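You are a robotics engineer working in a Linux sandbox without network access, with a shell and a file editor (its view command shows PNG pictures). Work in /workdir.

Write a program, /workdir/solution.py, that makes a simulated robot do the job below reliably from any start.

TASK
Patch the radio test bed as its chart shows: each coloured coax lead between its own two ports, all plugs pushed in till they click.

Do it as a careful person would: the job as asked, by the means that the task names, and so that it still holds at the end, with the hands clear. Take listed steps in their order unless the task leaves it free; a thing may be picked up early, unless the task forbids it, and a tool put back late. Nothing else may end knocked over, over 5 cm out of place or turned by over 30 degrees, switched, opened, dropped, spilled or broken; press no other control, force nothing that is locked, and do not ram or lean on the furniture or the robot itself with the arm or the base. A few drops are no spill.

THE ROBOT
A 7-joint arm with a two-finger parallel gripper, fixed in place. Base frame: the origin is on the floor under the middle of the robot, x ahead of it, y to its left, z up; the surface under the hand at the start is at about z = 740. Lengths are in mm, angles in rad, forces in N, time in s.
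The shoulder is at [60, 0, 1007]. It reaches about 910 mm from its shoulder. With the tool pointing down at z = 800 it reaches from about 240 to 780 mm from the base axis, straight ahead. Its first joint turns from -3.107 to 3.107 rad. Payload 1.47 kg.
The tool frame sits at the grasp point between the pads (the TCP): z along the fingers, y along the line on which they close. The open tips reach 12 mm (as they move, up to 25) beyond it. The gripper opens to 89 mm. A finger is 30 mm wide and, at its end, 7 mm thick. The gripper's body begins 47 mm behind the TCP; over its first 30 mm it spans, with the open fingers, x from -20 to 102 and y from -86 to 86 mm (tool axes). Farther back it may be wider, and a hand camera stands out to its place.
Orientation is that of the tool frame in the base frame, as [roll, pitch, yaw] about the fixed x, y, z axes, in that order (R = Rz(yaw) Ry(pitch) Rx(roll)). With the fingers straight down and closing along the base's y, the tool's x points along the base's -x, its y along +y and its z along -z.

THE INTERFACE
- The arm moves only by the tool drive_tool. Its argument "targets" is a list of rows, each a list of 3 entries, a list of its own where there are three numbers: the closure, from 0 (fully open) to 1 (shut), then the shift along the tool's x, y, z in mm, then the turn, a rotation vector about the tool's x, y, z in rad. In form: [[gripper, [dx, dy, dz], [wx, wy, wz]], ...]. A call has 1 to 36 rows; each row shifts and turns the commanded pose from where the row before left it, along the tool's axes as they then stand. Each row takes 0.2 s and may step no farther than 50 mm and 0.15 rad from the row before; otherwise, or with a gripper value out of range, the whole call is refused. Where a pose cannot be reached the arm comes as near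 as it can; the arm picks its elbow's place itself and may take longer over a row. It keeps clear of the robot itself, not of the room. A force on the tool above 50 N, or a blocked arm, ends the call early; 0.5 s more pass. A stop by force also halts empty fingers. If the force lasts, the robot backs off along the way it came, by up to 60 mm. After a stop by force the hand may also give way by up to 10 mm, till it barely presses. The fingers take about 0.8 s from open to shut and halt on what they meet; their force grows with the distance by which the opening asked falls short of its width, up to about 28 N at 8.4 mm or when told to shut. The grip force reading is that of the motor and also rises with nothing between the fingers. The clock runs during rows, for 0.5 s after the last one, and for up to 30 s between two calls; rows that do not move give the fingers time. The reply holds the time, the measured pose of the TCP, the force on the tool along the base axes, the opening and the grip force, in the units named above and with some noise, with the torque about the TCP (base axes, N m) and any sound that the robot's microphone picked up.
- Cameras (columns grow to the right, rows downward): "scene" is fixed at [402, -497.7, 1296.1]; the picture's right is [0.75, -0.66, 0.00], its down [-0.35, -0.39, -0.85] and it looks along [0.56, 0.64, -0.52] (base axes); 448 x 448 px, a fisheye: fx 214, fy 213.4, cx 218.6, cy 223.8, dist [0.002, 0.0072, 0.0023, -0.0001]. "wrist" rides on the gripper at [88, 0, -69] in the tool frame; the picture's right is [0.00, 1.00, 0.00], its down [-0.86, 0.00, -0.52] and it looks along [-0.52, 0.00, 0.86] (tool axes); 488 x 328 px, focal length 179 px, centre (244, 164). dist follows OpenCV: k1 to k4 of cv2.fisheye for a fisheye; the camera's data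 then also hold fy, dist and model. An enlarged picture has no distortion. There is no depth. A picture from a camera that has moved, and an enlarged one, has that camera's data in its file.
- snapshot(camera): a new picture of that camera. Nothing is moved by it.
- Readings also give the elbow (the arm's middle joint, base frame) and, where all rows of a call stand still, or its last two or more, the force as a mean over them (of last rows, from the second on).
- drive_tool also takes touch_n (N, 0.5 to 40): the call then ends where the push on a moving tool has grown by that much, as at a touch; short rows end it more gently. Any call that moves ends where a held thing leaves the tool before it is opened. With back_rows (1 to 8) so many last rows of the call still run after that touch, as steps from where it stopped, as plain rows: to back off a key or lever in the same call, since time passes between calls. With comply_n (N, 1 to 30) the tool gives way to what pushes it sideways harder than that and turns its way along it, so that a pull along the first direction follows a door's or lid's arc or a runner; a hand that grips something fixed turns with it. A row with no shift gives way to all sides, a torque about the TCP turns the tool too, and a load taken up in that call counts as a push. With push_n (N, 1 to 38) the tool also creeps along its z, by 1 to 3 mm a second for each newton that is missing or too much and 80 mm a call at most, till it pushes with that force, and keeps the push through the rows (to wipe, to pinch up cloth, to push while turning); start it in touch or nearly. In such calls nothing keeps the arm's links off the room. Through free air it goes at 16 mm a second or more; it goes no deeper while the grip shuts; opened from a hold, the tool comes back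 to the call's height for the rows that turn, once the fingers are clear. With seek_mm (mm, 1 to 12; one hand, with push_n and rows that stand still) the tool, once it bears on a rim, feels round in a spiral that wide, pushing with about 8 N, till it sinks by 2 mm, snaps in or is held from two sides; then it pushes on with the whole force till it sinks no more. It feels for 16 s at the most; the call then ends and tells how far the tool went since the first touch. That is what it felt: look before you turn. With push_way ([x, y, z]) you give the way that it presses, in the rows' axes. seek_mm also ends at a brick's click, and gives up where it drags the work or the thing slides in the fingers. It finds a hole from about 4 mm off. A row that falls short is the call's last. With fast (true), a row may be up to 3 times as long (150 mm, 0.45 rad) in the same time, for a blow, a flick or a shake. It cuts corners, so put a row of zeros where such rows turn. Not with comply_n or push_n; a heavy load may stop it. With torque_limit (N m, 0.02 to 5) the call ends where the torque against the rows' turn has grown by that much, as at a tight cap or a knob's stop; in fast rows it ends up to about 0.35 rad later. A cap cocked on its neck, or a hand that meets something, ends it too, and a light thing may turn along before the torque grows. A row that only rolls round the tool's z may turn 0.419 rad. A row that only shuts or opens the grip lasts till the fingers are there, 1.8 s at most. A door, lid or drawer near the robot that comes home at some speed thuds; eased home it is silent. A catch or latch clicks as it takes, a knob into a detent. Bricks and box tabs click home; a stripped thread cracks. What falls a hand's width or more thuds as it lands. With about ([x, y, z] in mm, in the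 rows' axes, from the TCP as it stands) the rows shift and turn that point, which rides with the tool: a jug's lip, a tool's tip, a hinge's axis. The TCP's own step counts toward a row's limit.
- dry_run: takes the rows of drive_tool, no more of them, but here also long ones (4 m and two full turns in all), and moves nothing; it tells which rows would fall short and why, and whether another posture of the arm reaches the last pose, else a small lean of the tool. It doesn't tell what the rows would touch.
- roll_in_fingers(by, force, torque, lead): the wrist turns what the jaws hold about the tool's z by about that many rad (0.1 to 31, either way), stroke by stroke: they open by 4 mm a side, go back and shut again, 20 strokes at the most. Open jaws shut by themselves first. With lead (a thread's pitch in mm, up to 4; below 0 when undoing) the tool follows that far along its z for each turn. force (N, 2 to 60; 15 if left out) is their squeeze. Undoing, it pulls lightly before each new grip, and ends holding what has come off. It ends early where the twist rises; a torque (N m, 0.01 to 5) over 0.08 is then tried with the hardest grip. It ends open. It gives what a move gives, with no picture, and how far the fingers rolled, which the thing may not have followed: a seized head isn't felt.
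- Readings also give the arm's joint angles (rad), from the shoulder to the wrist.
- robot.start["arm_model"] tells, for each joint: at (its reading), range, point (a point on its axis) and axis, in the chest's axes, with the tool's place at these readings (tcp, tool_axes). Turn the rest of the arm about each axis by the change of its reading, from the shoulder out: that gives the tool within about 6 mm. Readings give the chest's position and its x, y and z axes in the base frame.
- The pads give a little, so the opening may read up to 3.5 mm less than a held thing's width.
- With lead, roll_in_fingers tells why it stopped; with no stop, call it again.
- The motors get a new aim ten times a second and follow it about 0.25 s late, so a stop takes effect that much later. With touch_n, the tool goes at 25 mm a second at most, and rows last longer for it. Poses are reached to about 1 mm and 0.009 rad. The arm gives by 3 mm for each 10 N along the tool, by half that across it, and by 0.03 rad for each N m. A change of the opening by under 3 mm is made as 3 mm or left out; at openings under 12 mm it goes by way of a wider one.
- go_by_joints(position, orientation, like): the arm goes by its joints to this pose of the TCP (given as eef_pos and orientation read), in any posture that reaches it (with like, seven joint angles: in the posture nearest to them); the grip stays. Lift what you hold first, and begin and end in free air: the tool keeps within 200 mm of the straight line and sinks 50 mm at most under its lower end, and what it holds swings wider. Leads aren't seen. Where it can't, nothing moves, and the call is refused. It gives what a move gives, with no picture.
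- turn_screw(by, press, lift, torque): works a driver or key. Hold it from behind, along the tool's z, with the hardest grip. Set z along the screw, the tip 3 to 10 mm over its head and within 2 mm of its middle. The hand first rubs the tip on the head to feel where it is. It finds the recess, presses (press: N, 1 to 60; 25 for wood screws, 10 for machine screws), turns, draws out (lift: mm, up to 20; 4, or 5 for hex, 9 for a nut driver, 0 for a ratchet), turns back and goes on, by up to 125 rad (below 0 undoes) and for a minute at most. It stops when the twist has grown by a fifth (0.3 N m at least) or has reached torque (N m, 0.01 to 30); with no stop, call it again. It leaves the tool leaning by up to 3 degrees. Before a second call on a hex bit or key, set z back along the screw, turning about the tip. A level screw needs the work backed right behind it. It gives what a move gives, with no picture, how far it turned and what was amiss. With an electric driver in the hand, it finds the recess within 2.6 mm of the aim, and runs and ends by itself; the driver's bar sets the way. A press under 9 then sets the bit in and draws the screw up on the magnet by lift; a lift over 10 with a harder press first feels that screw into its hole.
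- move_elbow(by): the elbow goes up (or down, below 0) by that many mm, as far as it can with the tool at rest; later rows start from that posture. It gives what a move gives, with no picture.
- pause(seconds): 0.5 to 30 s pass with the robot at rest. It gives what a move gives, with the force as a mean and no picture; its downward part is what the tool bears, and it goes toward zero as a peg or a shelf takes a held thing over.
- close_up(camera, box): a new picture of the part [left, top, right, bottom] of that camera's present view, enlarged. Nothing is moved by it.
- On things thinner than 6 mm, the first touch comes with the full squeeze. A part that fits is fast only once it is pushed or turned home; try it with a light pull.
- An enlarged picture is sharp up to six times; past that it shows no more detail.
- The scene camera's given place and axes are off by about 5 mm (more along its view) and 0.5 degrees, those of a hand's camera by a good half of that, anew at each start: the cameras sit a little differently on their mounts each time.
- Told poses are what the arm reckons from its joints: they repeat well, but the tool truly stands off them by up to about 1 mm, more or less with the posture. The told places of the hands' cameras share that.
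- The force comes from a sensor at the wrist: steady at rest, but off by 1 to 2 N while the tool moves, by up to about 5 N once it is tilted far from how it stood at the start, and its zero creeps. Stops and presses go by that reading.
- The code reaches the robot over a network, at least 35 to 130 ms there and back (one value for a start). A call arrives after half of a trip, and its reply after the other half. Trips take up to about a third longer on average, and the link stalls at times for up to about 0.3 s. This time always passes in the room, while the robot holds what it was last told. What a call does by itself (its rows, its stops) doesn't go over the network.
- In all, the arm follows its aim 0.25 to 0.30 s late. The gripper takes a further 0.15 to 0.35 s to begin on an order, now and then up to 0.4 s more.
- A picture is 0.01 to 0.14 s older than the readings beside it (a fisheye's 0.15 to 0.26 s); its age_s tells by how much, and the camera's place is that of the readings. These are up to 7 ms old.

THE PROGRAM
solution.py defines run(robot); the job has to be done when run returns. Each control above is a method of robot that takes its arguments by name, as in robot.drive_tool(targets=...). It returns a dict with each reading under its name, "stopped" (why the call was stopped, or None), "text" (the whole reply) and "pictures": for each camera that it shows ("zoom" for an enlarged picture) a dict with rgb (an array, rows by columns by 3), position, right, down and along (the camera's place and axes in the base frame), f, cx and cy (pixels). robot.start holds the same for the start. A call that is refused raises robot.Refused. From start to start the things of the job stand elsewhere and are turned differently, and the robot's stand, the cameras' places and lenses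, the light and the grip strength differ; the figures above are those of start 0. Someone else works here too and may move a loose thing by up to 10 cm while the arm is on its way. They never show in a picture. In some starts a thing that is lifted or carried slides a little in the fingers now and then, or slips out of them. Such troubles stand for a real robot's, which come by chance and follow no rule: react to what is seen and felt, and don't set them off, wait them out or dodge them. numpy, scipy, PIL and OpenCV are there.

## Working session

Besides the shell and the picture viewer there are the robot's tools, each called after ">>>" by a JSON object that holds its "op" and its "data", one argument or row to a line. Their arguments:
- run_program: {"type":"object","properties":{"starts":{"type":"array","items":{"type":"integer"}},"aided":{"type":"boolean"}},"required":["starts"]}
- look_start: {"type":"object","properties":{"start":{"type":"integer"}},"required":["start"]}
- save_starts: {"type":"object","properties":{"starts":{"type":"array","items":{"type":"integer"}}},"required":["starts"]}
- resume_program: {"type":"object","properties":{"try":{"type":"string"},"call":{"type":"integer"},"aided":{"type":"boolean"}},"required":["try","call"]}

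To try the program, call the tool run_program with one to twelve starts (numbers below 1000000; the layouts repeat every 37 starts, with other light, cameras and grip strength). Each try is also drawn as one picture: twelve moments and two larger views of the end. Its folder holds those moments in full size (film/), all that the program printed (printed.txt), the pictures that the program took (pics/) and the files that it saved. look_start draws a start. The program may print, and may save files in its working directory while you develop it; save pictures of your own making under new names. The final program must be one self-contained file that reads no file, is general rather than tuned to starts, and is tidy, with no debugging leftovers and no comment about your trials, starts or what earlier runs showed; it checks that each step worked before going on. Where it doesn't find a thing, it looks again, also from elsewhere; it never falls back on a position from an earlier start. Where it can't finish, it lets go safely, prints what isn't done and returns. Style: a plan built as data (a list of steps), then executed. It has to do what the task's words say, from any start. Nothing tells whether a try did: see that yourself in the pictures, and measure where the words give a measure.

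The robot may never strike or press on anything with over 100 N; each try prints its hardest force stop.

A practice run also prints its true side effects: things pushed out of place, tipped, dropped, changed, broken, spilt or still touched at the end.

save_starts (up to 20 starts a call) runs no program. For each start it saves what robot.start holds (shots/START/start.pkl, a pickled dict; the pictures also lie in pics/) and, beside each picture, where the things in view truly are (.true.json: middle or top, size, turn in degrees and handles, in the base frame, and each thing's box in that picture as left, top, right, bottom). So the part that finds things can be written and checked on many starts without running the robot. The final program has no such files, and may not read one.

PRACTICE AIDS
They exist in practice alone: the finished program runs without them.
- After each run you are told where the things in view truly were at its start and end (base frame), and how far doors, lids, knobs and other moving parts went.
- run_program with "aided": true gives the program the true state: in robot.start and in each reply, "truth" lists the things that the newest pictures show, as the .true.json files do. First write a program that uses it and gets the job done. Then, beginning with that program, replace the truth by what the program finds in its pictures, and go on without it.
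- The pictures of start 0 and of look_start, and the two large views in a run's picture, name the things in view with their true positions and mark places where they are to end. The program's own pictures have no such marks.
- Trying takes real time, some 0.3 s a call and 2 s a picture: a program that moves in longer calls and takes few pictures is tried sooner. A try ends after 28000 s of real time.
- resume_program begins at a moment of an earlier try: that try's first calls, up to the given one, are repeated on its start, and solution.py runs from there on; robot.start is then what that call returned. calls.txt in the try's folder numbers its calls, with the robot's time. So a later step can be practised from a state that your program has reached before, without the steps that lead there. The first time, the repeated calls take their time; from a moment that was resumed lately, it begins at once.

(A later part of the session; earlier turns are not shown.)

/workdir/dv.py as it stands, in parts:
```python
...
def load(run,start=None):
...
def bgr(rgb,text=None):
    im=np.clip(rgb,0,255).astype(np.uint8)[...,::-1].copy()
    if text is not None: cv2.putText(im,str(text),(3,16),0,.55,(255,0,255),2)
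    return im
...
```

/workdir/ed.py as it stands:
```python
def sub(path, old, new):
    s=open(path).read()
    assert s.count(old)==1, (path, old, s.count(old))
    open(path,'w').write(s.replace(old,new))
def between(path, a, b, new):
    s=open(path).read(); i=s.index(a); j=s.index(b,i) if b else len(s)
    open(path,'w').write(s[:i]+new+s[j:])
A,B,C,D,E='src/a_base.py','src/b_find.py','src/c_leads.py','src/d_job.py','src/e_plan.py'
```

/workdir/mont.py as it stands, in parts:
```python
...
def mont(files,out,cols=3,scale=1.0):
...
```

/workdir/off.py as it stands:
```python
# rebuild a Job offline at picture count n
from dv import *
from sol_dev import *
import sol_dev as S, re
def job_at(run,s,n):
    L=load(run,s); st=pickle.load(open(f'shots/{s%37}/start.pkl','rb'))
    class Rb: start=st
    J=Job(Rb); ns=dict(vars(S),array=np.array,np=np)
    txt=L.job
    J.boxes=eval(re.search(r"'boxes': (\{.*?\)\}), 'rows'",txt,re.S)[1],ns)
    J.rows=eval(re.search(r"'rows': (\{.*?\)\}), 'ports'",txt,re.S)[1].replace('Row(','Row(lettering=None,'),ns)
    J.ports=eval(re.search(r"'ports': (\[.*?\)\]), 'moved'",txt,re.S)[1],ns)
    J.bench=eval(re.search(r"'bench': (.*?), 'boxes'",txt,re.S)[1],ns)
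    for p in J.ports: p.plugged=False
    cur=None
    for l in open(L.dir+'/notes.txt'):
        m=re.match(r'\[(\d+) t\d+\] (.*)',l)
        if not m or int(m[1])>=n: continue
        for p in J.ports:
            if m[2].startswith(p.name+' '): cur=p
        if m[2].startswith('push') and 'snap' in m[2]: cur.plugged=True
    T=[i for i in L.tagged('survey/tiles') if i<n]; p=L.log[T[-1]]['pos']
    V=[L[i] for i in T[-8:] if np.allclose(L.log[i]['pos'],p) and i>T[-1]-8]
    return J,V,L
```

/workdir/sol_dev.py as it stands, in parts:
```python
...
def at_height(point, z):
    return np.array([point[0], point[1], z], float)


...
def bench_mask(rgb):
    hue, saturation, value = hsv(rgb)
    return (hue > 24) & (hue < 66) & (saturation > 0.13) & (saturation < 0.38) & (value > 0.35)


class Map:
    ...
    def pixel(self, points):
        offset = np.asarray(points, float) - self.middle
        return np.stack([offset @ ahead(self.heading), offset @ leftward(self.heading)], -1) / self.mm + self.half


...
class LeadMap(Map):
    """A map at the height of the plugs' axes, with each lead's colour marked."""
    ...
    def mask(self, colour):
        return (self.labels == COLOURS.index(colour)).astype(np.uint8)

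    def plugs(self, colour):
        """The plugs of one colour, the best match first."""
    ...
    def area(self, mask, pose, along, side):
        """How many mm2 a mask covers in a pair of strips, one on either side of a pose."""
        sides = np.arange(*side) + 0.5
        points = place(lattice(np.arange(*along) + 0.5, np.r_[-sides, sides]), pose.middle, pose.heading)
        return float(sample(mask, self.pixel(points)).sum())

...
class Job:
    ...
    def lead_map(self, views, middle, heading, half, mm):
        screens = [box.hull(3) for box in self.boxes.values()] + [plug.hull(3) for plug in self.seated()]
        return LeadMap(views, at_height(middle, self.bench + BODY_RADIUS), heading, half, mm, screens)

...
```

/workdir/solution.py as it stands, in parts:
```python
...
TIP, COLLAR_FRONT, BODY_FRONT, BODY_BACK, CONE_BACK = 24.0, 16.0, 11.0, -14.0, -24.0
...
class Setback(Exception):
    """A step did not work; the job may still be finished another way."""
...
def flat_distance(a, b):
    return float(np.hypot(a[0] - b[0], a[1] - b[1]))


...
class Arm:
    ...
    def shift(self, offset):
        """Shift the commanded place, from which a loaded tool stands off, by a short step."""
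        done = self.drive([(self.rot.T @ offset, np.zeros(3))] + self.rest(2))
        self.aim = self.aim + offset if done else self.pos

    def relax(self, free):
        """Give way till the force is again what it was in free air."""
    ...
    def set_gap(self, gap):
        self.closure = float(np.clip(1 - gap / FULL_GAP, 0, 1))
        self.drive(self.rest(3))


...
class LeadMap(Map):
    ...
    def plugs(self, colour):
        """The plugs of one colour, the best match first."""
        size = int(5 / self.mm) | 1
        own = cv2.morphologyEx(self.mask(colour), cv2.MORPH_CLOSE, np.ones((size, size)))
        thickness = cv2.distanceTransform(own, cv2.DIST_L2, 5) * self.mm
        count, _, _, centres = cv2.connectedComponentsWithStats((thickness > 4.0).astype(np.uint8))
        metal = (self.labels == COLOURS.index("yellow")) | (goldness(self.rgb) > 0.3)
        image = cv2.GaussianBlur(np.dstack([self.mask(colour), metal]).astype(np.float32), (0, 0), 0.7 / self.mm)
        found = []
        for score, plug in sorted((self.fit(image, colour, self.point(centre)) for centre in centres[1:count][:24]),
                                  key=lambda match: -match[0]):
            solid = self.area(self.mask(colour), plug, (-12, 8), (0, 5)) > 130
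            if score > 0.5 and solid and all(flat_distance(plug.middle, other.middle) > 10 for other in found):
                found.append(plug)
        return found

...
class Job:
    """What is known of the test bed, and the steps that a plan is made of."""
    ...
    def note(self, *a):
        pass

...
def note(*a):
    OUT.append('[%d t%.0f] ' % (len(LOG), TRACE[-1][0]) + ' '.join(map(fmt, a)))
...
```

View /workdir/v/b.png

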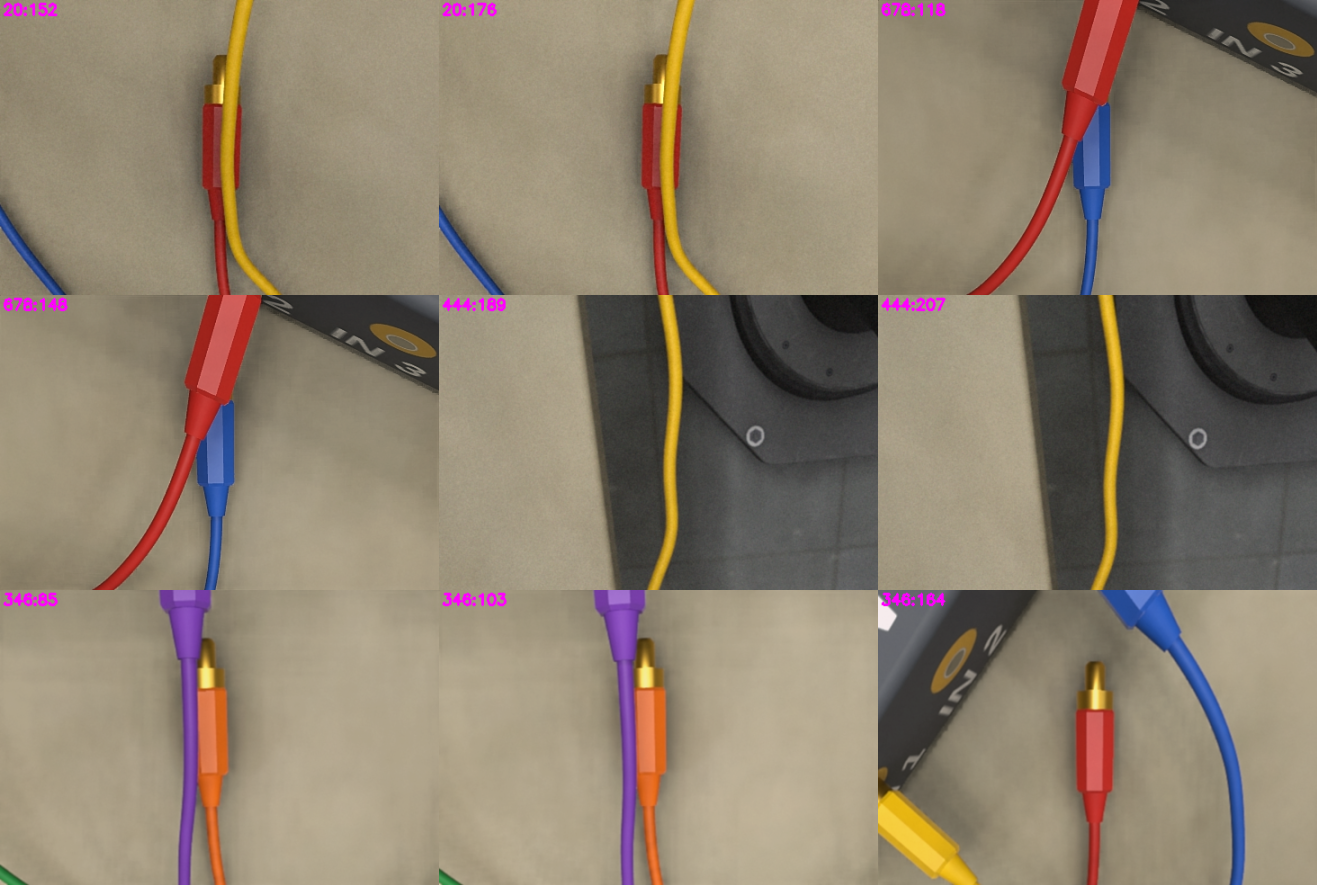

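View /workdir/v/a.png

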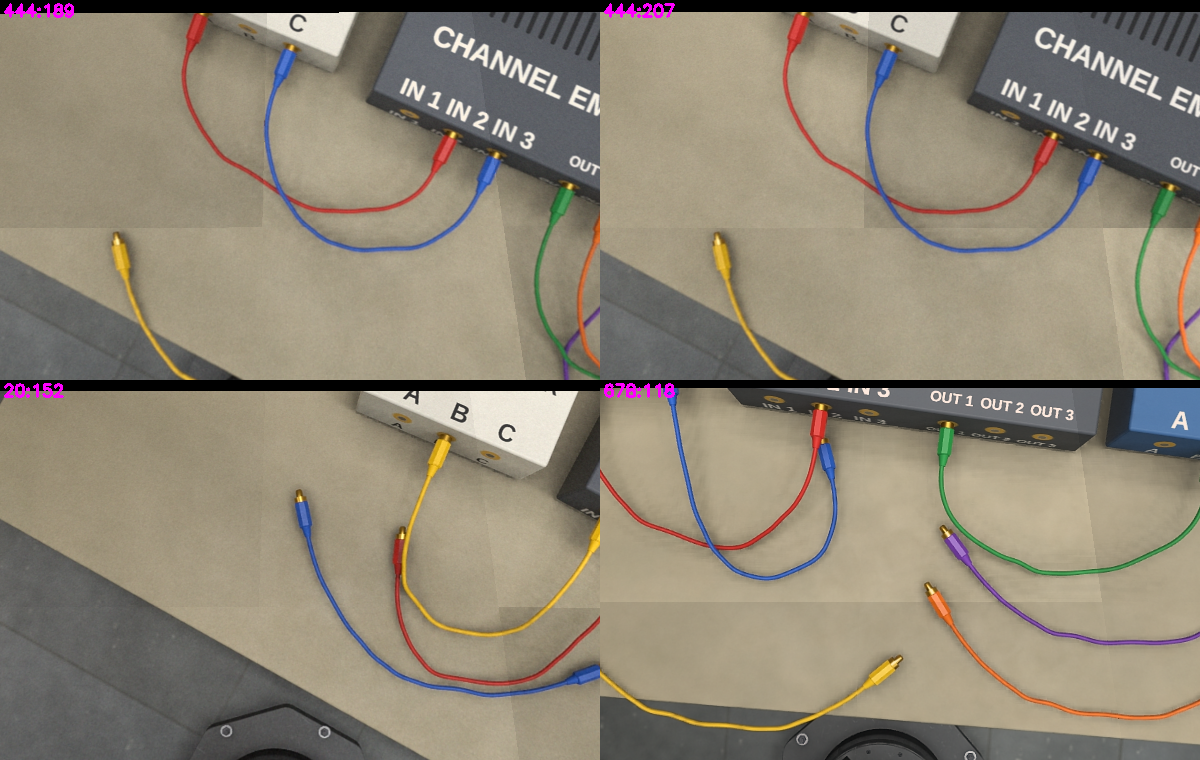

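```bash
cd /workdir && sed -i "s/\\\\)\\\\\]), 'moved'/\\\\)\\\\]), '(?:moved|order|misses)'/" off.py && grep -n "ports'" off.py && cat > t30.py <<'E'
from off import *
J,V,L=job_at(22,444,189)
print(len(V))
flat=J.lead_map(V,at_height(V[0].position,J.bench),0.0,(460,460),1.0)
_f=LeadMap.fit
def f(self,*a):
    r=_f(self,*a); print(round(r[0],2),r[1], self.area(self.mask(a[1]),r[1],(-12,8),(0,5)), self.area(bench_mask(self.rgb),r[1],(-24,24),(8,20))); return r
LeadMap.fit=f
print(flat.plugs('yellow'))
p=flat.pixel(np.array([58.,299,0])).astype(int)
c=flat.rgb[p[1]-80:p[1]+80,p[0]-80:p[0]+80]; m=flat.mask('yellow')[p[1]-80:p[1]+80,p[0]-80:p[0]+80]
mont([bgr(c),bgr(np.dstack([m*255]*3))],'v/a.png',2,3)
E
python3 t30.py
```

```text
11:    J.rows=eval(re.search(r"'rows': (\{.*?\)\}), 'ports'",txt,re.S)[1].replace('Row(','Row(lettering=None,'),ns)
12:    J.ports=eval(re.search(r"'ports': (\[.*?\)\]), '(?:moved|order|misses)'",txt,re.S)[1],ns)
6
0.51 Plug(colour='yellow', middle=array([ 57.83501973, 298.98691641, 746.5       ]), heading=-0.8531853071795865, roll=0.0) 138.7724609375 0.0
0.79 Plug(colour='yellow', middle=array([ 10.66069842, 457.4310487 , 746.5       ]), heading=1.5039999999999996, roll=0.0) 200.0 1141.1552734375
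[Plug(colour='yellow', middle=array([ 10.66069842, 457.4310487 , 746.5       ]), heading=1.5039999999999996, roll=0.0), Plug(colour='yellow', middle=array([ 57.83501973, 298.98691641, 746.5       ]), heading=-0.8531853071795865, roll=0.0)]
```

View /workdir/v/a.png

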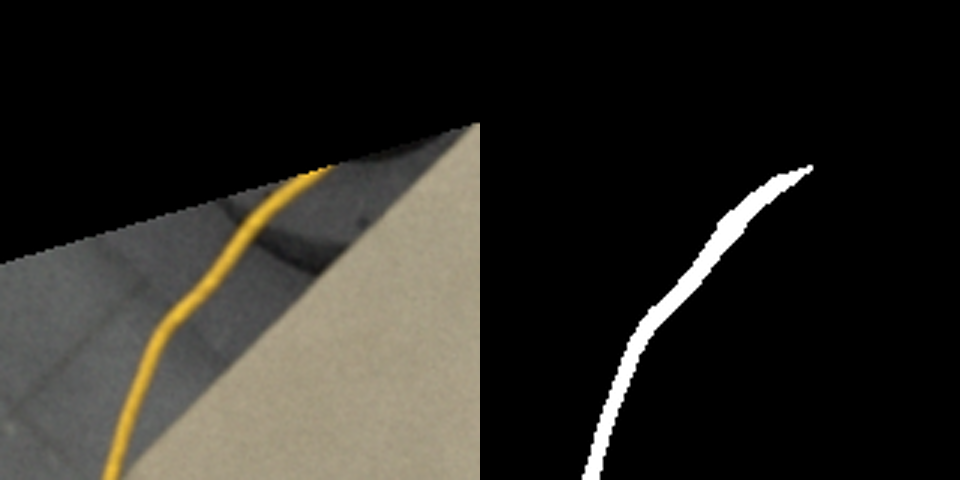

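```bash
cd /workdir && cp -r src src_v3 && python3 - <<'E'
from ed import *
sub(C,"""        found = []
        for score, plug in sorted(""","""        found, bench = [], bench_mask(self.rgb)
        for score, plug in sorted(""")
sub(C,"""            if score > 0.5 and solid and all(flat_distance(plug.middle, other.middle) > 10 for other in found):""",
"""            on_bench = self.area(bench, plug, (CONE_BACK, TIP), (8, 20)) > 60
            if score > 0.5 and solid and on_bench and all(flat_distance(plug.middle, other.middle) > 10 for other in found):""")
E
cat build.sh; ./build.sh; python3 t30.py | tail -1
cat > fault.py <<'E'

# ---- faults
COUNT = {'carry': 0, 'push': 0}
_carry = Job.carry
def _carry2(self, port, grip):
    _carry(self, port, grip)
    COUNT['carry'] += 1
    if COUNT['carry'] in (4, 8, 13):
        self.arm.set_gap(25); self.arm.set_gap(0); note('FAULT drop')
        raise Setback('dropped on purpose')
Job.carry = _carry2
_push = Job.push_home
def _push2(self, axis, home):
    COUNT['push'] += 1
    if COUNT['push'] in (11,) :
        arm = self.arm; free = arm.force
        for _ in range(8):
            arm.shift(1.3 * axis)
            if (arm.pos - home) @ axis > -5: break
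        note('FAULT half', (arm.pos - home) @ axis, arm.force, arm.heard)
        arm.relax(free)
        return True
    return _push(self, axis, home)
Job.push_home = _push2
E
cat fault.py >> solution.py
```

```text
#!/bin/bash
cd /workdir
cat src/a_base.py src/b_find.py src/c_leads.py src/d_job.py > sol_dev.py
cat sol_dev.py ${1:-src/e_plan.py} src/z_dev.py > solution.py
python3 -c "import ast;ast.parse(open('solution.py').read())"
[Plug(colour='yellow', middle=array([ 10.66069842, 457.4310487 , 746.5       ]), heading=1.5039999999999996, roll=0.0)]
```

>>> {"op": "run_program", "data": {
  "starts": [0,6,8,11,15,16,19,21,22]
}}

```text
start 0: the program ran to its end; ended at 957 s after 690 calls; force stops 0; side effects: none; picture: runs/023_start0/film.png
truly, at the start (base frame, mm): red coax lead middle [138.0, 576.0, 743.0]; red coax plug middle [94.0, 748.0, 746.0], turned -14.0 degrees; red coax plug middle [284.0, 475.0, 746.0], turned -96.0 degrees; yellow coax lead middle [86.0, 293.0, 740.0]; yellow coax plug middle [12.0, 454.0, 746.0], turned -4.0 degrees; yellow coax plug middle [247.0, 219.0, 746.0], turned -86.0 degrees; blue coax lead middle [108.0, 396.0, 743.0]; blue coax plug middle [38.0, 558.0, 746.0], turned -5.0 degrees; blue coax plug middle [268.0, 319.0, 746.0], turned -87.0 degrees; green coax lead middle [424.0, 204.0, 745.0]; green coax plug middle [339.0, 356.0, 746.0], turned -2.0 degrees; orange coax lead middle [402.0, 84.0, 743.0]; orange coax plug middle [329.0, 245.0, 746.0], turned -4.0 degrees; orange coax plug middle [564.0, 11.0, 746.0], turned -86.0 degrees; purple coax lead middle [499.0, 140.0, 743.0]; purple coax plug middle [438.0, 308.0, 746.0], turned -7.0 degrees
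truly, at the end (base frame, mm): red coax lead middle [198.0, 490.0, 762.0]; red coax plug middle [154.0, 638.0, 779.0], turned -36.0 degrees; red coax plug middle [344.0, 462.0, 780.0], turned -42.0 degrees; yellow coax lead middle [182.0, 483.0, 760.0]; yellow coax plug middle [188.0, 610.0, 780.0], turned -39.0 degrees; yellow coax plug middle [310.0, 490.0, 780.0], turned -41.0 degrees; blue coax lead middle [242.0, 440.0, 761.0]; blue coax plug middle [223.0, 582.0, 779.0], turned -39.0 degrees; blue coax plug middle [379.0, 432.0, 780.0], turned -41.0 degrees; green coax lead middle [448.0, 236.0, 764.0]; green coax plug middle [436.0, 383.0, 780.0], turned -40.0 degrees; green coax plug middle [589.0, 207.0, 779.0], turned -52.0 degrees; orange coax lead middle [479.0, 203.0, 768.0]; orange coax plug middle [470.0, 354.0, 780.0], turned -40.0 degrees; orange coax plug middle [617.0, 172.0, 780.0], turned -52.0 degrees; purple coax lead middle [457.0, 216.0, 760.0]
All leads are plugged in as the chart shows.

start 6: the program ran to its end; ended at 1220 s after 877 calls; force stops 0; side effects: none; picture: runs/023_start6/film.png
truly, at the start (base frame, mm): red coax lead middle [288.0, 464.0, 744.0]; red coax plug middle [239.0, 631.0, 746.0], turned -15.0 degrees; red coax plug middle [441.0, 373.0, 746.0], turned -96.0 degrees; yellow coax lead middle [203.0, 362.0, 743.0]; yellow coax plug middle [108.0, 512.0, 746.0], turned 4.0 degrees; yellow coax plug middle [373.0, 311.0, 746.0], turned -78.0 degrees; blue coax lead middle [231.0, 552.0, 743.0]; blue coax plug middle [160.0, 712.0, 746.0], turned -4.0 degrees; blue coax plug middle [392.0, 484.0, 746.0], turned -85.0 degrees; green coax lead middle [579.0, 191.0, 743.0]; green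 coax plug middle [506.0, 352.0, 746.0], turned -4.0 degrees; green coax plug middle [740.0, 117.0, 746.0], turned -86.0 degrees; orange coax lead middle [482.0, 100.0, 743.0]; orange coax plug middle [414.0, 263.0, 746.0], turned -6.0 degrees; orange coax plug middle [641.0, 22.0, 746.0], turned -88.0 degrees; purple coax lead middle [617.0, 149.0, 745.0]
truly, at the end (base frame, mm): red coax lead middle [299.0, 516.0, 761.0]; red coax plug middle [263.0, 670.0, 779.0], turned -35.0 degrees; red coax plug middle [439.0, 483.0, 779.0], turned -47.0 degrees; yellow coax lead middle [281.0, 511.0, 759.0]; yellow coax plug middle [293.0, 640.0, 778.0], turned -43.0 degrees; yellow coax plug middle [408.0, 515.0, 780.0], turned -47.0 degrees; blue coax lead middle [329.0, 484.0, 763.0]; blue coax plug middle [331.0, 615.0, 780.0], turned -42.0 degrees; blue coax plug middle [469.0, 450.0, 780.0], turned -49.0 degrees; green coax lead middle [550.0, 244.0, 768.0]; green coax plug middle [521.0, 394.0, 779.0], turned -45.0 degrees; green coax plug middle [695.0, 200.0, 780.0], turned -49.0 degrees; orange coax lead middle [581.0, 211.0, 771.0]; orange coax plug middle [551.0, 362.0, 780.0], turned -45.0 degrees; orange coax plug middle [726.0, 167.0, 780.0], turned -48.0 degrees; purple coax lead middle [549.0, 214.0, 758.0]
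All leads are plugged in as the chart shows.

start 8: the program ran to its end; ended at 1062 s after 742 calls; force stops 1, the hardest at 50 N; side effects: none; picture: runs/023_start8/film.png
truly, at the start (base frame, mm): red coax lead middle [404.0, 127.0, 745.0]; red coax plug middle [484.0, 284.0, 746.0], turned -54.0 degrees; red coax plug middle [454.0, -39.0, 746.0], turned -131.0 degrees; yellow coax lead middle [400.0, 223.0, 743.0]; yellow coax plug middle [472.0, 386.0, 746.0], turned -51.0 degrees; yellow coax plug middle [453.0, 54.0, 746.0], turned -136.0 degrees; blue coax lead middle [313.0, 149.0, 743.0]; blue coax plug middle [374.0, 315.0, 746.0], turned -49.0 degrees; blue coax plug middle [376.0, -17.0, 746.0], turned -131.0 degrees; green coax lead middle [448.0, -367.0, 743.0]; green coax plug middle [499.0, -197.0, 746.0], turned -45.0 degrees; green coax plug middle [520.0, -529.0, 746.0], turned -127.0 degrees; orange coax lead middle [266.0, -234.0, 743.0]; orange coax plug middle [377.0, -94.0, 746.0], turned -65.0 degrees; orange coax plug middle [272.0, -411.0, 746.0], turned -148.0 degrees; purple coax lead middle [246.0, -288.0, 744.0]
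truly, at the end (base frame, mm): red coax lead middle [450.0, 116.0, 765.0]; red coax plug middle [519.0, 248.0, 780.0], turned -93.0 degrees; red coax plug middle [532.0, -16.0, 780.0], turned -89.0 degrees; yellow coax lead middle [428.0, 116.0, 761.0]; yellow coax plug middle [514.0, 204.0, 779.0], turned -95.0 degrees; yellow coax plug middle [530.0, 29.0, 780.0], turned -88.0 degrees; blue coax lead middle [435.0, 47.0, 765.0]; blue coax plug middle [510.0, 159.0, 779.0], turned -94.0 degrees; blue coax plug middle [533.0, -61.0, 780.0], turned -88.0 degrees; green coax lead middle [429.0, -257.0, 762.0]; green coax plug middle [536.0, -137.0, 779.0], turned -86.0 degrees; green coax plug middle [481.0, -385.0, 780.0], turned -90.0 degrees; orange coax lead middle [429.0, -302.0, 771.0]; orange coax plug middle [537.0, -182.0, 780.0], turned -87.0 degrees; orange coax plug middle [481.0, -431.0, 780.0], turned -89.0 degrees; purple coax lead middle [412.0, -273.0, 760.0]
All leads are plugged in as the chart shows.

start 11: the program ran to its end; ended at 1141 s after 782 calls; force stops 0; side effects: none; picture: runs/023_start11/film.png
truly, at the start (base frame, mm): red coax lead middle [388.0, 156.0, 746.0]; red coax plug middle [422.0, 325.0, 746.0], turned -40.0 degrees; red coax plug middle [471.0, -3.0, 746.0], turned -122.0 degrees; yellow coax lead middle [272.0, 217.0, 743.0]; yellow coax plug middle [331.0, 384.0, 746.0], turned -48.0 degrees; yellow coax plug middle [337.0, 52.0, 746.0], turned -130.0 degrees; blue coax lead middle [344.0, 225.0, 743.0]; blue coax plug middle [406.0, 391.0, 746.0], turned -49.0 degrees; blue coax plug middle [406.0, 59.0, 746.0], turned -131.0 degrees; green coax lead middle [433.0, -292.0, 743.0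]; green coax plug middle [455.0, -116.0, 746.0], turned -36.0 degrees; green coax plug middle [532.0, -440.0, 746.0], turned -118.0 degrees; orange coax lead middle [222.0, -173.0, 741.0]; orange coax plug middle [295.0, -11.0, 746.0], turned -53.0 degrees; orange coax plug middle [273.0, -342.0, 746.0], turned -135.0 degrees; purple coax lead middle [314.0, -242.0, 743.0]
truly, at the end (base frame, mm): red coax lead middle [431.0, 213.0, 761.0]; red coax plug middle [509.0, 343.0, 779.0], turned -74.0 degrees; red coax plug middle [512.0, 87.0, 780.0], turned -87.0 degrees; yellow coax lead middle [418.0, 208.0, 763.0]; yellow coax plug middle [521.0, 300.0, 780.0], turned -75.0 degrees; yellow coax plug middle [509.0, 132.0, 780.0], turned -86.0 degrees; blue coax lead middle [433.0, 143.0, 763.0]; blue coax plug middle [532.0, 256.0, 779.0], turned -75.0 degrees; blue coax plug middle [515.0, 42.0, 779.0], turned -87.0 degrees; green coax lead middle [437.0, -165.0, 762.0]; green coax plug middle [520.0, -33.0, 779.0], turned -84.0 degrees; green coax plug middle [509.0, -295.0, 779.0], turned -90.0 degrees; orange coax lead middle [440.0, -212.0, 774.0]; orange coax plug middle [522.0, -78.0, 781.0], turned -86.0 degrees; orange coax plug middle [512.0, -341.0, 780.0], turned -86.0 degrees; purple coax lead middle [416.0, -186.0, 760.0]
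All leads are plugged in as the chart shows.

start 15: the program ran to its end; ended at 968 s after 683 calls; force stops 0; side effects: none; picture: runs/023_start15/film.png
truly, at the start (base frame, mm): red coax lead middle [255.0, 361.0, 743.0]; red coax plug middle [182.0, 522.0, 746.0], turned -4.0 degrees; red coax plug middle [416.0, 287.0, 746.0], turned -86.0 degrees; yellow coax lead middle [114.0, 294.0, 743.0]; yellow coax plug middle [60.0, 462.0, 746.0], turned -11.0 degrees; yellow coax plug middle [266.0, 202.0, 746.0], turned -93.0 degrees; blue coax lead middle [166.0, 367.0, 743.0]; blue coax plug middle [105.0, 533.0, 746.0], turned -8.0 degrees; blue coax plug middle [321.0, 281.0, 746.0], turned -90.0 degrees; green coax lead middle [544.0, 84.0, 743.0]; green coax plug middle [470.0, 245.0, 746.0], turned -4.0 degrees; green coax plug middle [705.0, 11.0, 746.0], turned -86.0 degrees; orange coax lead middle [437.0, -27.0, 743.0]; orange coax plug middle [359.0, 133.0, 746.0], turned -3.0 degrees; orange coax plug middle [600.0, -96.0, 746.0], turned -84.0 degrees; purple coax lead middle [502.0, 7.0, 743.0]
truly, at the end (base frame, mm): red coax lead middle [256.0, 405.0, 761.0]; red coax plug middle [245.0, 559.0, 780.0], turned -41.0 degrees; red coax plug middle [388.0, 364.0, 780.0], turned -47.0 degrees; yellow coax lead middle [245.0, 398.0, 761.0]; yellow coax plug middle [279.0, 530.0, 780.0], turned -41.0 degrees; yellow coax plug middle [357.0, 396.0, 780.0], turned -46.0 degrees; blue coax lead middle [297.0, 354.0, 763.0]; blue coax plug middle [312.0, 499.0, 780.0], turned -41.0 degrees; blue coax plug middle [420.0, 331.0, 780.0], turned -46.0 degrees; green coax lead middle [506.0, 136.0, 763.0]; green coax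 plug middle [473.0, 277.0, 780.0], turned -45.0 degrees; green coax plug middle [657.0, 105.0, 779.0], turned -52.0 degrees; orange coax lead middle [536.0, 101.0, 769.0]; orange coax plug middle [504.0, 244.0, 780.0], turned -44.0 degrees; orange coax plug middle [686.0, 70.0, 780.0], turned -51.0 degrees; purple coax lead middle [511.0, 106.0, 760.0]
All leads are plugged in as the chart shows.

start 16: the program ran to its end; ended at 1485 s after 1151 calls; force stops 0; side effects: none; picture: runs/023_start16/film.png
truly, at the start (base frame, mm): red coax lead middle [193.0, 449.0, 743.0]; red coax plug middle [337.0, 348.0, 746.0], turned -97.0 degrees; yellow coax lead middle [58.0, 398.0, 743.0]; blue coax lead middle [132.0, 506.0, 744.0]; blue coax plug middle [289.0, 434.0, 746.0], turned -82.0 degrees; green coax lead middle [586.0, 139.0, 743.0]; green coax plug middle [477.0, 278.0, 746.0], turned 9.0 degrees; green coax plug middle [760.0, 105.0, 746.0], turned -72.0 degrees; orange coax lead middle [333.0, 98.0, 743.0]; orange coax plug middle [284.0, 268.0, 746.0], turned -12.0 degrees; orange coax plug middle [482.0, 2.0, 746.0], turned -94.0 degrees; purple coax lead middle [430.0, 94.0, 743.0]; purple coax plug middle [352.0, 253.0, 746.0], turned -2.0 degrees; purple coax plug middle [593.0, 25.0, 746.0], turned -84.0 degrees; channel emulator middle [475.0, 460.0, 774.0], turned -49.0 degrees; receiver middle [693.0, 253.0, 774.0], turned -51.0 degrees
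truly, at the end (base frame, mm): red coax lead middle [203.0, 493.0, 763.0]; red coax plug middle [173.0, 644.0, 780.0], turned -36.0 degrees; red coax plug middle [348.0, 459.0, 780.0], turned -50.0 degrees; yellow coax lead middle [196.0, 484.0, 762.0]; yellow coax plug middle [209.0, 617.0, 780.0], turned -37.0 degrees; yellow coax plug middle [318.0, 492.0, 779.0], turned -47.0 degrees; blue coax lead middle [246.0, 444.0, 758.0]; blue coax plug middle [244.0, 589.0, 779.0], turned -38.0 degrees; blue coax plug middle [378.0, 425.0, 779.0], turned -49.0 degrees; green coax lead middle [464.0, 225.0, 762.0]; green coax plug middle [428.0, 367.0, 779.0], turned -45.0 degrees; green coax plug middle [617.0, 192.0, 779.0], turned -53.0 degrees; orange coax lead middle [492.0, 190.0, 768.0]; orange coax plug middle [458.0, 334.0, 780.0], turned -47.0 degrees; orange coax plug middle [645.0, 157.0, 780.0], turned -53.0 degrees; purple coax lead middle [502.0, 162.0, 766.0]
Not done: the purple plug into receiver A.

start 19: the program ran to its end; ended at 834 s after 597 calls; force stops 0; side effects: none; picture: runs/023_start19/film.png
truly, at the start (base frame, mm): red coax lead middle [210.0, 564.0, 743.0]; red coax plug middle [139.0, 726.0, 746.0], turned -5.0 degrees; red coax plug middle [370.0, 487.0, 746.0], turned -87.0 degrees; yellow coax lead middle [115.0, 445.0, 743.0]; yellow coax plug middle [26.0, 598.0, 746.0], turned 2.0 degrees; yellow coax plug middle [283.0, 388.0, 746.0], turned -80.0 degrees; blue coax lead middle [217.0, 443.0, 743.0]; blue coax plug middle [116.0, 584.0, 746.0], turned 7.0 degrees; blue coax plug middle [390.0, 397.0, 746.0], turned -75.0 degrees; green coax lead middle [577.0, 232.0, 743.0]; green coax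 plug middle [508.0, 393.0, 746.0], turned -6.0 degrees; orange coax lead middle [398.0, 147.0, 742.0]; orange coax plug middle [348.0, 317.0, 746.0], turned -12.0 degrees; purple coax lead middle [532.0, 289.0, 745.0]; purple coax plug middle [450.0, 440.0, 746.0], turned -4.0 degrees
truly, at the end (base frame, mm): red coax lead middle [272.0, 550.0, 765.0]; red coax plug middle [218.0, 691.0, 779.0], turned -39.0 degrees; red coax plug middle [425.0, 530.0, 779.0], turned -42.0 degrees; yellow coax lead middle [262.0, 536.0, 763.0]; yellow coax plug middle [252.0, 662.0, 780.0], turned -41.0 degrees; yellow coax plug middle [391.0, 558.0, 780.0], turned -39.0 degrees; blue coax lead middle [314.0, 503.0, 763.0]; blue coax plug middle [286.0, 633.0, 780.0], turned -40.0 degrees; blue coax plug middle [461.0, 502.0, 780.0], turned -39.0 degrees; green coax lead middle [547.0, 305.0, 767.0]; green coax plug middle [520.0, 455.0, 780.0], turned -38.0 degrees; green coax plug middle [692.0, 277.0, 780.0], turned -48.0 degrees; orange coax lead middle [581.0, 275.0, 771.0]; orange coax plug middle [555.0, 426.0, 781.0], turned -39.0 degrees; orange coax plug middle [724.0, 245.0, 780.0], turned -46.0 degrees; purple coax lead middle [556.0, 282.0, 760.0]
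All leads are plugged in as the chart shows.

start 21: the program ran to its end; ended at 1110 s after 803 calls; force stops 0; side effects: none; picture: runs/023_start21/film.png
truly, at the start (base frame, mm): red coax lead middle [279.0, 564.0, 743.0]; red coax plug middle [258.0, 740.0, 746.0], turned -22.0 degrees; red coax plug middle [411.0, 445.0, 746.0], turned -104.0 degrees; yellow coax lead middle [229.0, 309.0, 743.0]; yellow coax plug middle [147.0, 470.0, 746.0], turned 0.0 degrees; yellow coax plug middle [390.0, 219.0, 747.0], turned -98.0 degrees; blue coax lead middle [261.0, 438.0, 743.0]; blue coax plug middle [187.0, 599.0, 746.0], turned -4.0 degrees; blue coax plug middle [422.0, 364.0, 746.0], turned -86.0 degrees; green coax lead middle [468.0, 149.0, 745.0]; green coax plug middle [348.0, 281.0, 747.0], turned 12.0 degrees; green coax plug middle [646.0, 115.0, 746.0], turned -77.0 degrees; orange coax lead middle [544.0, 84.0, 743.0]; orange coax plug middle [470.0, 245.0, 746.0], turned -4.0 degrees; orange coax plug middle [705.0, 11.0, 746.0], turned -86.0 degrees; purple coax lead middle [725.0, 155.0, 743.0]
truly, at the end (base frame, mm): red coax lead middle [336.0, 468.0, 762.0]; red coax plug middle [289.0, 603.0, 779.0], turned -42.0 degrees; red coax plug middle [490.0, 455.0, 779.0], turned -46.0 degrees; yellow coax lead middle [322.0, 459.0, 762.0]; yellow coax plug middle [321.0, 573.0, 779.0], turned -45.0 degrees; yellow coax plug middle [458.0, 485.0, 780.0], turned -42.0 degrees; blue coax lead middle [380.0, 415.0, 759.0]; blue coax plug middle [353.0, 541.0, 779.0], turned -44.0 degrees; blue coax plug middle [524.0, 424.0, 780.0], turned -44.0 degrees; green coax lead middle [594.0, 222.0, 766.0]; green coax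 plug middle [578.0, 372.0, 779.0], turned -43.0 degrees; green coax plug middle [738.0, 179.0, 780.0], turned -55.0 degrees; orange coax lead middle [623.0, 188.0, 769.0]; orange coax plug middle [611.0, 341.0, 780.0], turned -43.0 degrees; orange coax plug middle [764.0, 143.0, 780.0], turned -56.0 degrees; purple coax lead middle [600.0, 199.0, 759.0]
All leads are plugged in as the chart shows.

start 22: the program ran to its end; ended at 889 s after 636 calls; force stops 0; side effects: none; picture: runs/023_start22/film.png
truly, at the start (base frame, mm): red coax lead middle [162.0, 503.0, 743.0]; red coax plug middle [310.0, 405.0, 746.0], turned -95.0 degrees; yellow coax lead middle [129.0, 324.0, 743.0]; yellow coax plug middle [299.0, 271.0, 746.0], turned -79.0 degrees; blue coax lead middle [155.0, 403.0, 743.0]; blue coax plug middle [316.0, 329.0, 746.0], turned -86.0 degrees; green coax lead middle [457.0, 153.0, 743.0]; green coax plug middle [388.0, 316.0, 746.0], turned -5.0 degrees; green coax plug middle [616.0, 74.0, 746.0], turned -90.0 degrees; orange coax lead middle [607.0, 38.0, 744.0]; orange coax plug middle [494.0, 175.0, 747.0], turned 11.0 degrees; purple coax lead middle [438.0, 64.0, 743.0]; purple coax plug middle [365.0, 225.0, 746.0], turned -4.0 degrees; purple coax plug middle [599.0, -10.0, 746.0], turned -86.0 degrees; channel emulator middle [504.0, 429.0, 774.0], turned -53.0 degrees; receiver middle [713.0, 207.0, 774.0], turned -55.0 degrees
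truly, at the end (base frame, mm): red coax lead middle [222.0, 449.0, 759.0]; red coax plug middle [180.0, 582.0, 780.0], turned -42.0 degrees; red coax plug middle [377.0, 436.0, 780.0], turned -53.0 degrees; yellow coax lead middle [218.0, 432.0, 763.0]; yellow coax plug middle [212.0, 550.0, 781.0], turned -43.0 degrees; yellow coax plug middle [349.0, 464.0, 775.0], turned -39.0 degrees; blue coax lead middle [260.0, 394.0, 761.0]; blue coax plug middle [245.0, 520.0, 780.0], turned -43.0 degrees; blue coax plug middle [404.0, 400.0, 780.0], turned -52.0 degrees; green coax lead middle [487.0, 193.0, 766.0]; green coax plug middle [450.0, 340.0, 780.0], turned -50.0 degrees; green coax plug middle [633.0, 153.0, 779.0], turned -59.0 degrees; orange coax lead middle [508.0, 165.0, 761.0]; orange coax plug middle [477.0, 304.0, 779.0], turned -52.0 degrees; orange coax plug middle [659.0, 116.0, 779.0], turned -58.0 degrees; purple coax lead middle [480.0, 163.0, 761.0]
All leads are plugged in as the chart shows.
```

```bash
cd /workdir; for s in 0 6 8 11 15 16 19 21 22; do echo "== $s"; grep -E "FAULT|SETBACK|draw|hooked|hard" runs/023_start$s/notes.txt | grep -v "on purpose" | cut -c1-150 | sed 's/Grip(tilt=/G(/'; grep inspect runs/023_start$s/notes.txt | awk '{printf "%s ", $NF}'; echo; done
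```

```text
== 0
[56 t81] transmitter A red [94.18, 749.87, 746.7] 1.330 [] 0 hard
[56 t81] draw 24 29.688 66.000 [83.68, 685.34, 746.7] [46.68, 620.1, 746.7] [69.79, 681.93, 746.7] G(0.45, back=0.0, lift=0.6)
[90 t277] FAULT drop
[135 t470] FAULT drop
[201 t734] FAULT drop
[221 t804] FAULT half -4.691 [-1.72, -8.05, 3.15] 
[230 t835] SETBACK the yellow plug has shifted between the fingers
-1.500 4.500 -1.000 0.000 -2.000 -2.000 -1.500 -2.000 -2.000 -2.000 -1.500 -0.500 
== 6
[67 t227] FAULT drop
[85 t252] OUT 1 green [517.79, 391.89, 746.8] 1.256 [G(0.15, back=7.0, lift=1.5)] 2 hard
[85 t252] draw 24 32.055 39.000 [508.23, 355.11, 746.8] [491.14, 282.08, 746.8] [502.93, 319.25, 746.8] G(0.0, back=0.0, lift=0.6)
[119 t453] FAULT drop
[146 t522] IN 3 blue [414.25, 476.8, 746.8] 0.978 [] 0 crowdedhard
[146 t522] draw 24 19.875 66.000 [372.6, 427.45, 746.8] [294.06, 531.04, 746.8] [354.41, 504.32, 746.8] G(0.0, back=0.0, lift=0.6)
[180 t739] FAULT drop
[200 t804] FAULT half -4.515 [-2.54, -8.55, 3.87] 
[209 t946] SETBACK the yellow plug did not click into IN 1
[229 t1116] SETBACK the yellow plug did not click into IN 1
-2.500 2.500 -2.000 0.000 -3.000 -2.000 -1.500 -1.000 -1.500 -2.000 -2.500 -1.500 
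== 8
[70 t173] receiver B green [521.09, -529.35, 746.1] -0.649 [] 0 hard
[70 t173] draw 24 28.500 102.000 [452.0, -459.06, 746.1] [352.12, -454.15, 746.1] [444.77, -496.82, 746.1] G(0.45, back=0.0, lift=0.6)
[79 t234] SETBACK the green plug has shifted between the fingers
[97 t298] FAULT drop
[124 t372] receiver B green [471.13, -414.1, 746.1] -0.763 [] 0 hard
[124 t372] draw 24 33.050 39.000 [444.72, -390.2, 746.1] [412.03, -352.37, 746.1] [423.03, -389.77, 746.1] G(0.15, back=0.0, lift=0.6)
[149 t504] IN 1 yellow [458.39, 44.63, 746.1] 0.000 [G(0.0, back=0.0, lift=1.5)] 8 crowdedhard
[149 t504] draw 24 23.056 48.000 [411.53, 45.54, 746.1] [362.48, 55.23, 746.1] [403.57, 30.56, 746.1] G(0.0, back=0.0, lift=0.6)
[156 t562] FAULT drop
[174 t592] IN 1 yellow [506.53, 7.52, 746.1] -0.243 [G(0.0, back=7.0, lift=1.5)] 4 hard
[174 t592] draw 11 21.346 93.000 [420.62, 35.7, 746.1] [417.88, 110.65, 746.1] [478.66, 40.26, 746.1] G(0.0, back=0.0, lift=0.6)
[217 t860] FAULT drop
[246 t970] FAULT half -4.396 [-6.21, 2.27, 2.42] 
-2.500 -0.500 -2.000 0.000 -2.500 -1.500 -0.500 0.500 -2.000 -1.000 -2.000 4.000 
== 11
[70 t175] receiver B green [533.54, -439.37, 746.7] -0.483 [] 0 hard
[70 t175] draw 24 29.861 39.000 [500.6, -420.43, 746.7] [458.32, -393.74, 746.7] [492.64, -412.25, 746.7] G(0.3, back=0.0, lift=0.6)
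[86 t284] FAULT drop
[131 t480] FAULT drop
[158 t561] receiver A purple [494.29, -263.94, 746.7] 0.304 [] 0 hard
[158 t561] draw 24 18.959 84.000 [414.33, -278.41, 746.7] [435.43, -114.76, 746.7] [466.93, -192.63, 746.7] G(0.0, back=0.0, lift=0.6)
[165 t606] receiver A purple [507.15, -149.26, 746.7] 0.622 [] 0 hard
[165 t606] draw 24 32.237 39.000 [475.85, -170.78, 746.7] [448.25, -129.08, 746.7] [465.76, -94.26, 746.7] G(0.0, back=0.0, lift=0.6)
[172 t651] SETBACK the fingers came down on something
[190 t682] receiver A purple [477.22, -103.17, 746.7] 1.142 [G(0.0, back=7.0, lift=1.5)] 8 hard
[190 t682] draw 24 28.713 39.000 [461.41, -137.66, 746.7] [456.63, -212.5, 746.7] [454.9, -173.57, 746.7] G(0.3, back=0.0, lift=0.6)
[197 t723] receiver A purple [503.99, -180.52, 746.7] 0.784 [] 0 hard
[197 t723] draw 24 23.375 39.000 [476.69, -207.57, 746.7] [448.23, -198.1, 746.7] [459.83, -160.88, 746.7] G(0.0, back=0.0, lift=0.6)
[204 t761] receiver A purple [497.19, -186.89, 746.7] 0.656 [G(0.15, back=13.0, lift=1.5)] 2 hard
[204 t761] draw 24 26.510 39.000 [466.9, -209.87, 746.7] [337.03, -215.85, 746.7] [368.38, -192.67, 746.7] G(0.0, back=0.0, lift=0.6)
[238 t984] FAULT drop
[258 t1048] FAULT half -4.483 [-8.71, 1.54, 3.87] 
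-2.500 -2.500 -2.000 -0.500 -3.000 -2.500 -0.500 -1.000 -1.500 -2.000 -3.000 3.000 
== 15
[68 t237] FAULT drop
[113 t434] FAULT drop
[142 t529] SETBACK the purple plug has shifted between the fingers
[178 t698] FAULT drop
[198 t745] SETBACK the orange plug has shifted between the fingers
[227 t876] FAULT half -4.560 [-6.28, -6.6, 3.66] 
-2.500 -1.000 -2.000 4.500 -2.000 -1.500 -2.500 -0.500 -2.000 -2.000 -1.500 -0.500 
== 16
[65 t94] receiver B green [762.3, 106.41, 746.6] 0.298 [] 0 hard
[65 t94] draw 24 28.297 75.000 [690.22, 91.73, 746.6] [648.14, 29.65, 746.6] [710.22, 71.73, 746.6] G(0.45, back=0.0, lift=0.6)
[99 t316] FAULT drop
[144 t520] FAULT drop
[173 t647] FAULT half -6.537 [-10.48, -7.62, 3.94] 
[198 t793] FAULT drop
[227 t1014] SETBACK the yellow plug did not click into transmitter B
[270 t1145] SETBACK the purple plug has shifted between the fingers
[288 t1188] receiver A purple [541.67, 103.47, 746.6] 3.126 [] 0 hard
[288 t1188] SETBACK the purple plug cannot be taken where it lies
[306 t1216] receiver A purple [541.24, 103.81, 746.6] 3.126 [] 0 hard
[306 t1216] SETBACK the purple plug cannot be taken where it lies
[324 t1243] receiver A purple [541.43, 103.88, 746.6] 3.126 [] 0 hard
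[324 t1243] SETBACK the purple plug cannot be taken where it lies
[342 t1270] receiver A purple [541.33, 104.0, 746.6] 3.126 [] 0 hard
[342 t1270] SETBACK the purple plug cannot be taken where it lies
[360 t1298] receiver A purple [541.64, 104.29, 746.6] 3.120 [] 0 hard
[360 t1298] SETBACK the purple plug cannot be taken where it lies
[381 t1326] receiver A purple [541.39, 103.92, 746.6] 3.120 [] 0 hard
[381 t1326] SETBACK the purple plug cannot be taken where it lies
[399 t1353] receiver A purple [541.61, 103.8, 746.6] 3.120 [] 0 hard
[399 t1353] SETBACK the purple plug cannot be taken where it lies
[417 t1380] receiver A purple [541.71, 104.03, 746.6] 3.120 [] 0 hard
[417 t1380] SETBACK the purple plug cannot be taken where it lies
[435 t1408] receiver A purple [541.35, 103.9, 746.6] 3.126 [] 0 hard
[435 t1408] SETBACK the purple plug cannot be taken where it lies
[453 t1435] receiver A purple [541.25, 103.96, 746.6] 3.126 [] 0 hard
[453 t1435] SETBACK the purple plug cannot be taken where it lies
[471 t1463] receiver A purple [541.33, 103.94, 746.6] 3.120 [] 0 hard
[471 t1463] SETBACK the purple plug cannot be taken where it lies
-2.000 -1.000 -1.000 0.500 -2.500 -0.500 0.000 -2.000 -0.500 None -1.500 0.000 -1.000 -1.500 -1.000 0.000 -3.000 -1.500 0.000 -1.000 -1.000 -1.000 -0.500 -2.500 -0.500 -1.000 0.000 -2.500 -1.500 0.000 -2.000 -1.000 -1.500 -0.500 
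== 19
[67 t219] FAULT drop
[85 t247] IN 2 red [416.15, 530.26, 746.8] 0.430 [G(0.15, back=7.0, lift=1.5)] 3 hard
[85 t247] draw 24 34.472 39.000 [379.02, 517.55, 746.8] [350.69, 507.69, 746.8] [389.55, 504.51, 746.8] G(0.0, back=0.0, lift=0.6)
[119 t441] FAULT drop
[173 t687] FAULT drop
[193 t751] FAULT half -4.542 [-4.55, -3.85, 0.99] 
-1.500 -0.500 -1.500 -1.000 -2.000 -1.000 -1.500 -1.000 -2.000 -1.000 -2.000 4.000 
== 21
[61 t83] receiver A purple [899.04, 115.89, 746.3] 0.280 [] 0 hard
[61 t83] draw 24 32.102 174.000 [732.81, 125.84, 746.3] [645.06, -13.89, 746.3] [800.45, 64.4, 746.3] G(0.45, back=0.0, lift=0.6)
[102 t228] transmitter A red [259.16, 741.53, 746.3] 1.200 [] 0 hard
[102 t228] draw 24 20.667 120.000 [237.31, 625.1, 746.3] [109.07, 603.76, 746.3] [197.73, 684.63, 746.3] G(0.45, back=0.0, lift=0.6)
[118 t341] FAULT drop
[163 t536] FAULT drop
[192 t629] SETBACK the yellow plug has shifted between the fingers
[210 t673] IN 1 yellow [445.55, 356.17, 746.3] 0.770 [G(0.0, back=0.0, lift=1.5)] 8 crowdedhard
[210 t673] draw 24 37.935 48.000 [403.47, 328.62, 746.3] [353.64, 332.69, 746.3] [399.85, 333.94, 746.3] G(0.0, back=0.0, lift=0.6)
[235 t836] FAULT drop
[255 t904] SETBACK the green plug did not click into receiver B
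[275 t972] FAULT half -4.645 [-5.82, -3.54, -0.78] 
0.500 -1.500 -2.000 -0.500 -1.500 -2.500 -0.500 -1.500 -1.500 -2.000 3.000 -1.000 
== 22
[92 t256] FAULT drop
[110 t282] OUT 1 green [444.87, 339.07, 746.9] 1.216 [] 0 hard
[110 t282] draw 24 16.305 192.000 [460.16, 156.29, 746.9] [577.97, 40.77, 746.9] [499.53, 216.01, 746.9] G(0.0, back=0.0, lift=0.6)
[144 t505] FAULT drop
[198 t757] FAULT drop
[218 t823] FAULT half -6.197 [-10.12, -10.58, 6.12] 
-2.000 0.000 -2.000 -9.000 -3.000 -2.000 -2.000 -2.000 -0.500 -1.000 -2.500 -1.500 
```

```bash
cd /workdir && sed -n '/FAULT drop/,$p' runs/023_start21/notes.txt | awk '$2>="t836]" && $2<="t960]"' | cut -c1-140 | head -80; python3 - <<'E'
import pickle
st=pickle.load(open('shots/0/start.pkl','rb')); print(st['arm_model']['range'])
d=pickle.load(open('runs/023_start8/log.pkl','rb'))
T=d['trace']
for i,t in enumerate(T):
    if t[7] and 'as much as was asked' not in t[7]:
        for u in T[i-4:i+4]: print(u)
E
```

```text
[235 t836] FAULT drop
[235 t836] SETBACK dropped on purpose
[238 t845] emulator [503.45, 467.31, 779.8] 0.814 1.000
[241 t849] emulator [622.87, 353.44, 779.8] 0.814 1.000
[245 t855] receiver [753.46, 185.3, 779.8] 0.626 1.000
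[253 t864] receiver B green [725.3, 152.85, 746.3] 0.264 [Grip(tilt=0.0, back=0.0, lift=1.5)] 8 
[253 t870] touch 0.100 [-0.11, 0.02, -1.4]
[253 t873] pinched 13.300 1.700
[253 t877] lifted [0.5, 0.6, -0.2]
[253 t879] carried [0.12, 0.48, -0.21] 13.300
[254 t879] lettering 0.983 [0.2, 0.5]
[255 t879] held -1.800 -7.678 0.874
[255 t884] push 2.038 -0.003 -0.064 0.170 
[255 t886] push 3.767 0.718 -0.123 -1.650 
[255 t887] push 5.568 5.182 0.204 -0.600 
[255 t888] push 6.091 9.847 1.107 0.910 
[255 t889] push 6.672 15.031 2.026 2.460 
[255 t890] push 7.753 20.147 2.799 4.320 
[255 t892] push 7.973 24.283 3.085 3.180 
[255 t893] push 9.694 26.529 1.735 2.960 
[255 t894] push 9.892 29.906 2.337 2.540 
[255 t895] push 10.671 29.721 1.142 1.990 
[255 t896] push 11.716 28.450 0.767 0.900 
[255 t897] push 13.472 26.860 -0.481 -0.140 
[255 t898] push 14.090 27.122 0.078 -0.580 
[255 t900] push 20.895 15.140 -2.052 -4.690 
[255 t902] depth 9.395 [-0.36, -0.57, -1.38]
[255 t904] SETBACK the green plug did not click into receiver B
[258 t925] emulator [503.28, 467.37, 779.8] 0.812 1.000
[261 t928] emulator [623.09, 353.34, 779.8] 0.814 1.000
[265 t935] receiver [752.89, 188.92, 779.8] 0.608 0.999
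[273 t943] receiver B green [701.6, 131.21, 746.3] 0.096 [Grip(tilt=0.0, back=0.0, lift=1.5)] 8 
[273 t950] touch 0.200 [0.58, -0.03, -1.3]
[273 t953] pinched 13.600 1.000
[273 t957] lifted [0.3, 0.5, -0.3]
[273 t960] carried [0.3, 0.62, 0.02] 13.600
[274 t960] lettering 0.986 [-0.1, 0.6]
[275 t960] held -1.470 -2.853 0.886
[[-3.05433, 3.05433], [-2.02458, 2.05949], [-3.05433, 3.05433], [-0.05236, 3.15905], [-3.05433, 3.05433], [-1.65806, 3.10669], [-3.05433, 3.05433]]
(719.9, 'let_go', [475.9, -340.5, 850.0], [-0.61, 0.36, -0.09, 1.92, 0.04, 0.86, -0.74], [0.7, 0.0, -0.3], 20.0, '', None, 192)
(723.2, 'travel', [338.4, -237.5, 1246.2], [-0.6, -0.34, -0.07, 1.6, -0.03, 1.74, 0.02], [-0.3, 0.2, 0.4], 20.0, '', None, 192)
(729.0, 'travel', [230.8, -205.2, 883.8], [-0.4, -0.7, -0.49, 2.83, -0.38, 0.98, -1.6], [0.3, -0.2, -0.4], 20.0, '', None, 198)
(731.0, 'travel', [271.5, -126.0, 849.1], [-0.24, -0.67, -0.35, 2.96, -0.29, 0.84, -1.41], [0.5, 0.1, 0.0], 20.0, '', None, 199)
(735.3, 'move', [271.0, -125.1, 764.8], [-0.21, -0.28, -0.43, 3.03, -0.32, 0.38, -1.42], [0.4, -0.1, 0.4], 20.0, '', 'stopped in row 18: the force on the tool passed its limit at 50 N (the readings are from after the stop); the commanded pose is now the measured one', 199)
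(736.5, 'touch', [271.3, -125.3, 764.7], [-0.21, -0.28, -0.43, 3.03, -0.32, 0.38, -1.42], [-0.2, 0.2, 3.4], 20.0, '', None, 199)
(737.7, 'pinch', [271.3, -125.2, 765.8], [-0.21, -0.28, -0.43, 3.03, -0.32, 0.39, -1.42], [0.2, -0.1, -0.0], 20.0, '', None, 199)
(739.3, 'pinch', [271.3, -125.2, 765.7], [-0.21, -0.28, -0.43, 3.03, -0.32, 0.39, -1.42], [0.2, -0.1, -0.0], 12.8, '', None, 199)
```

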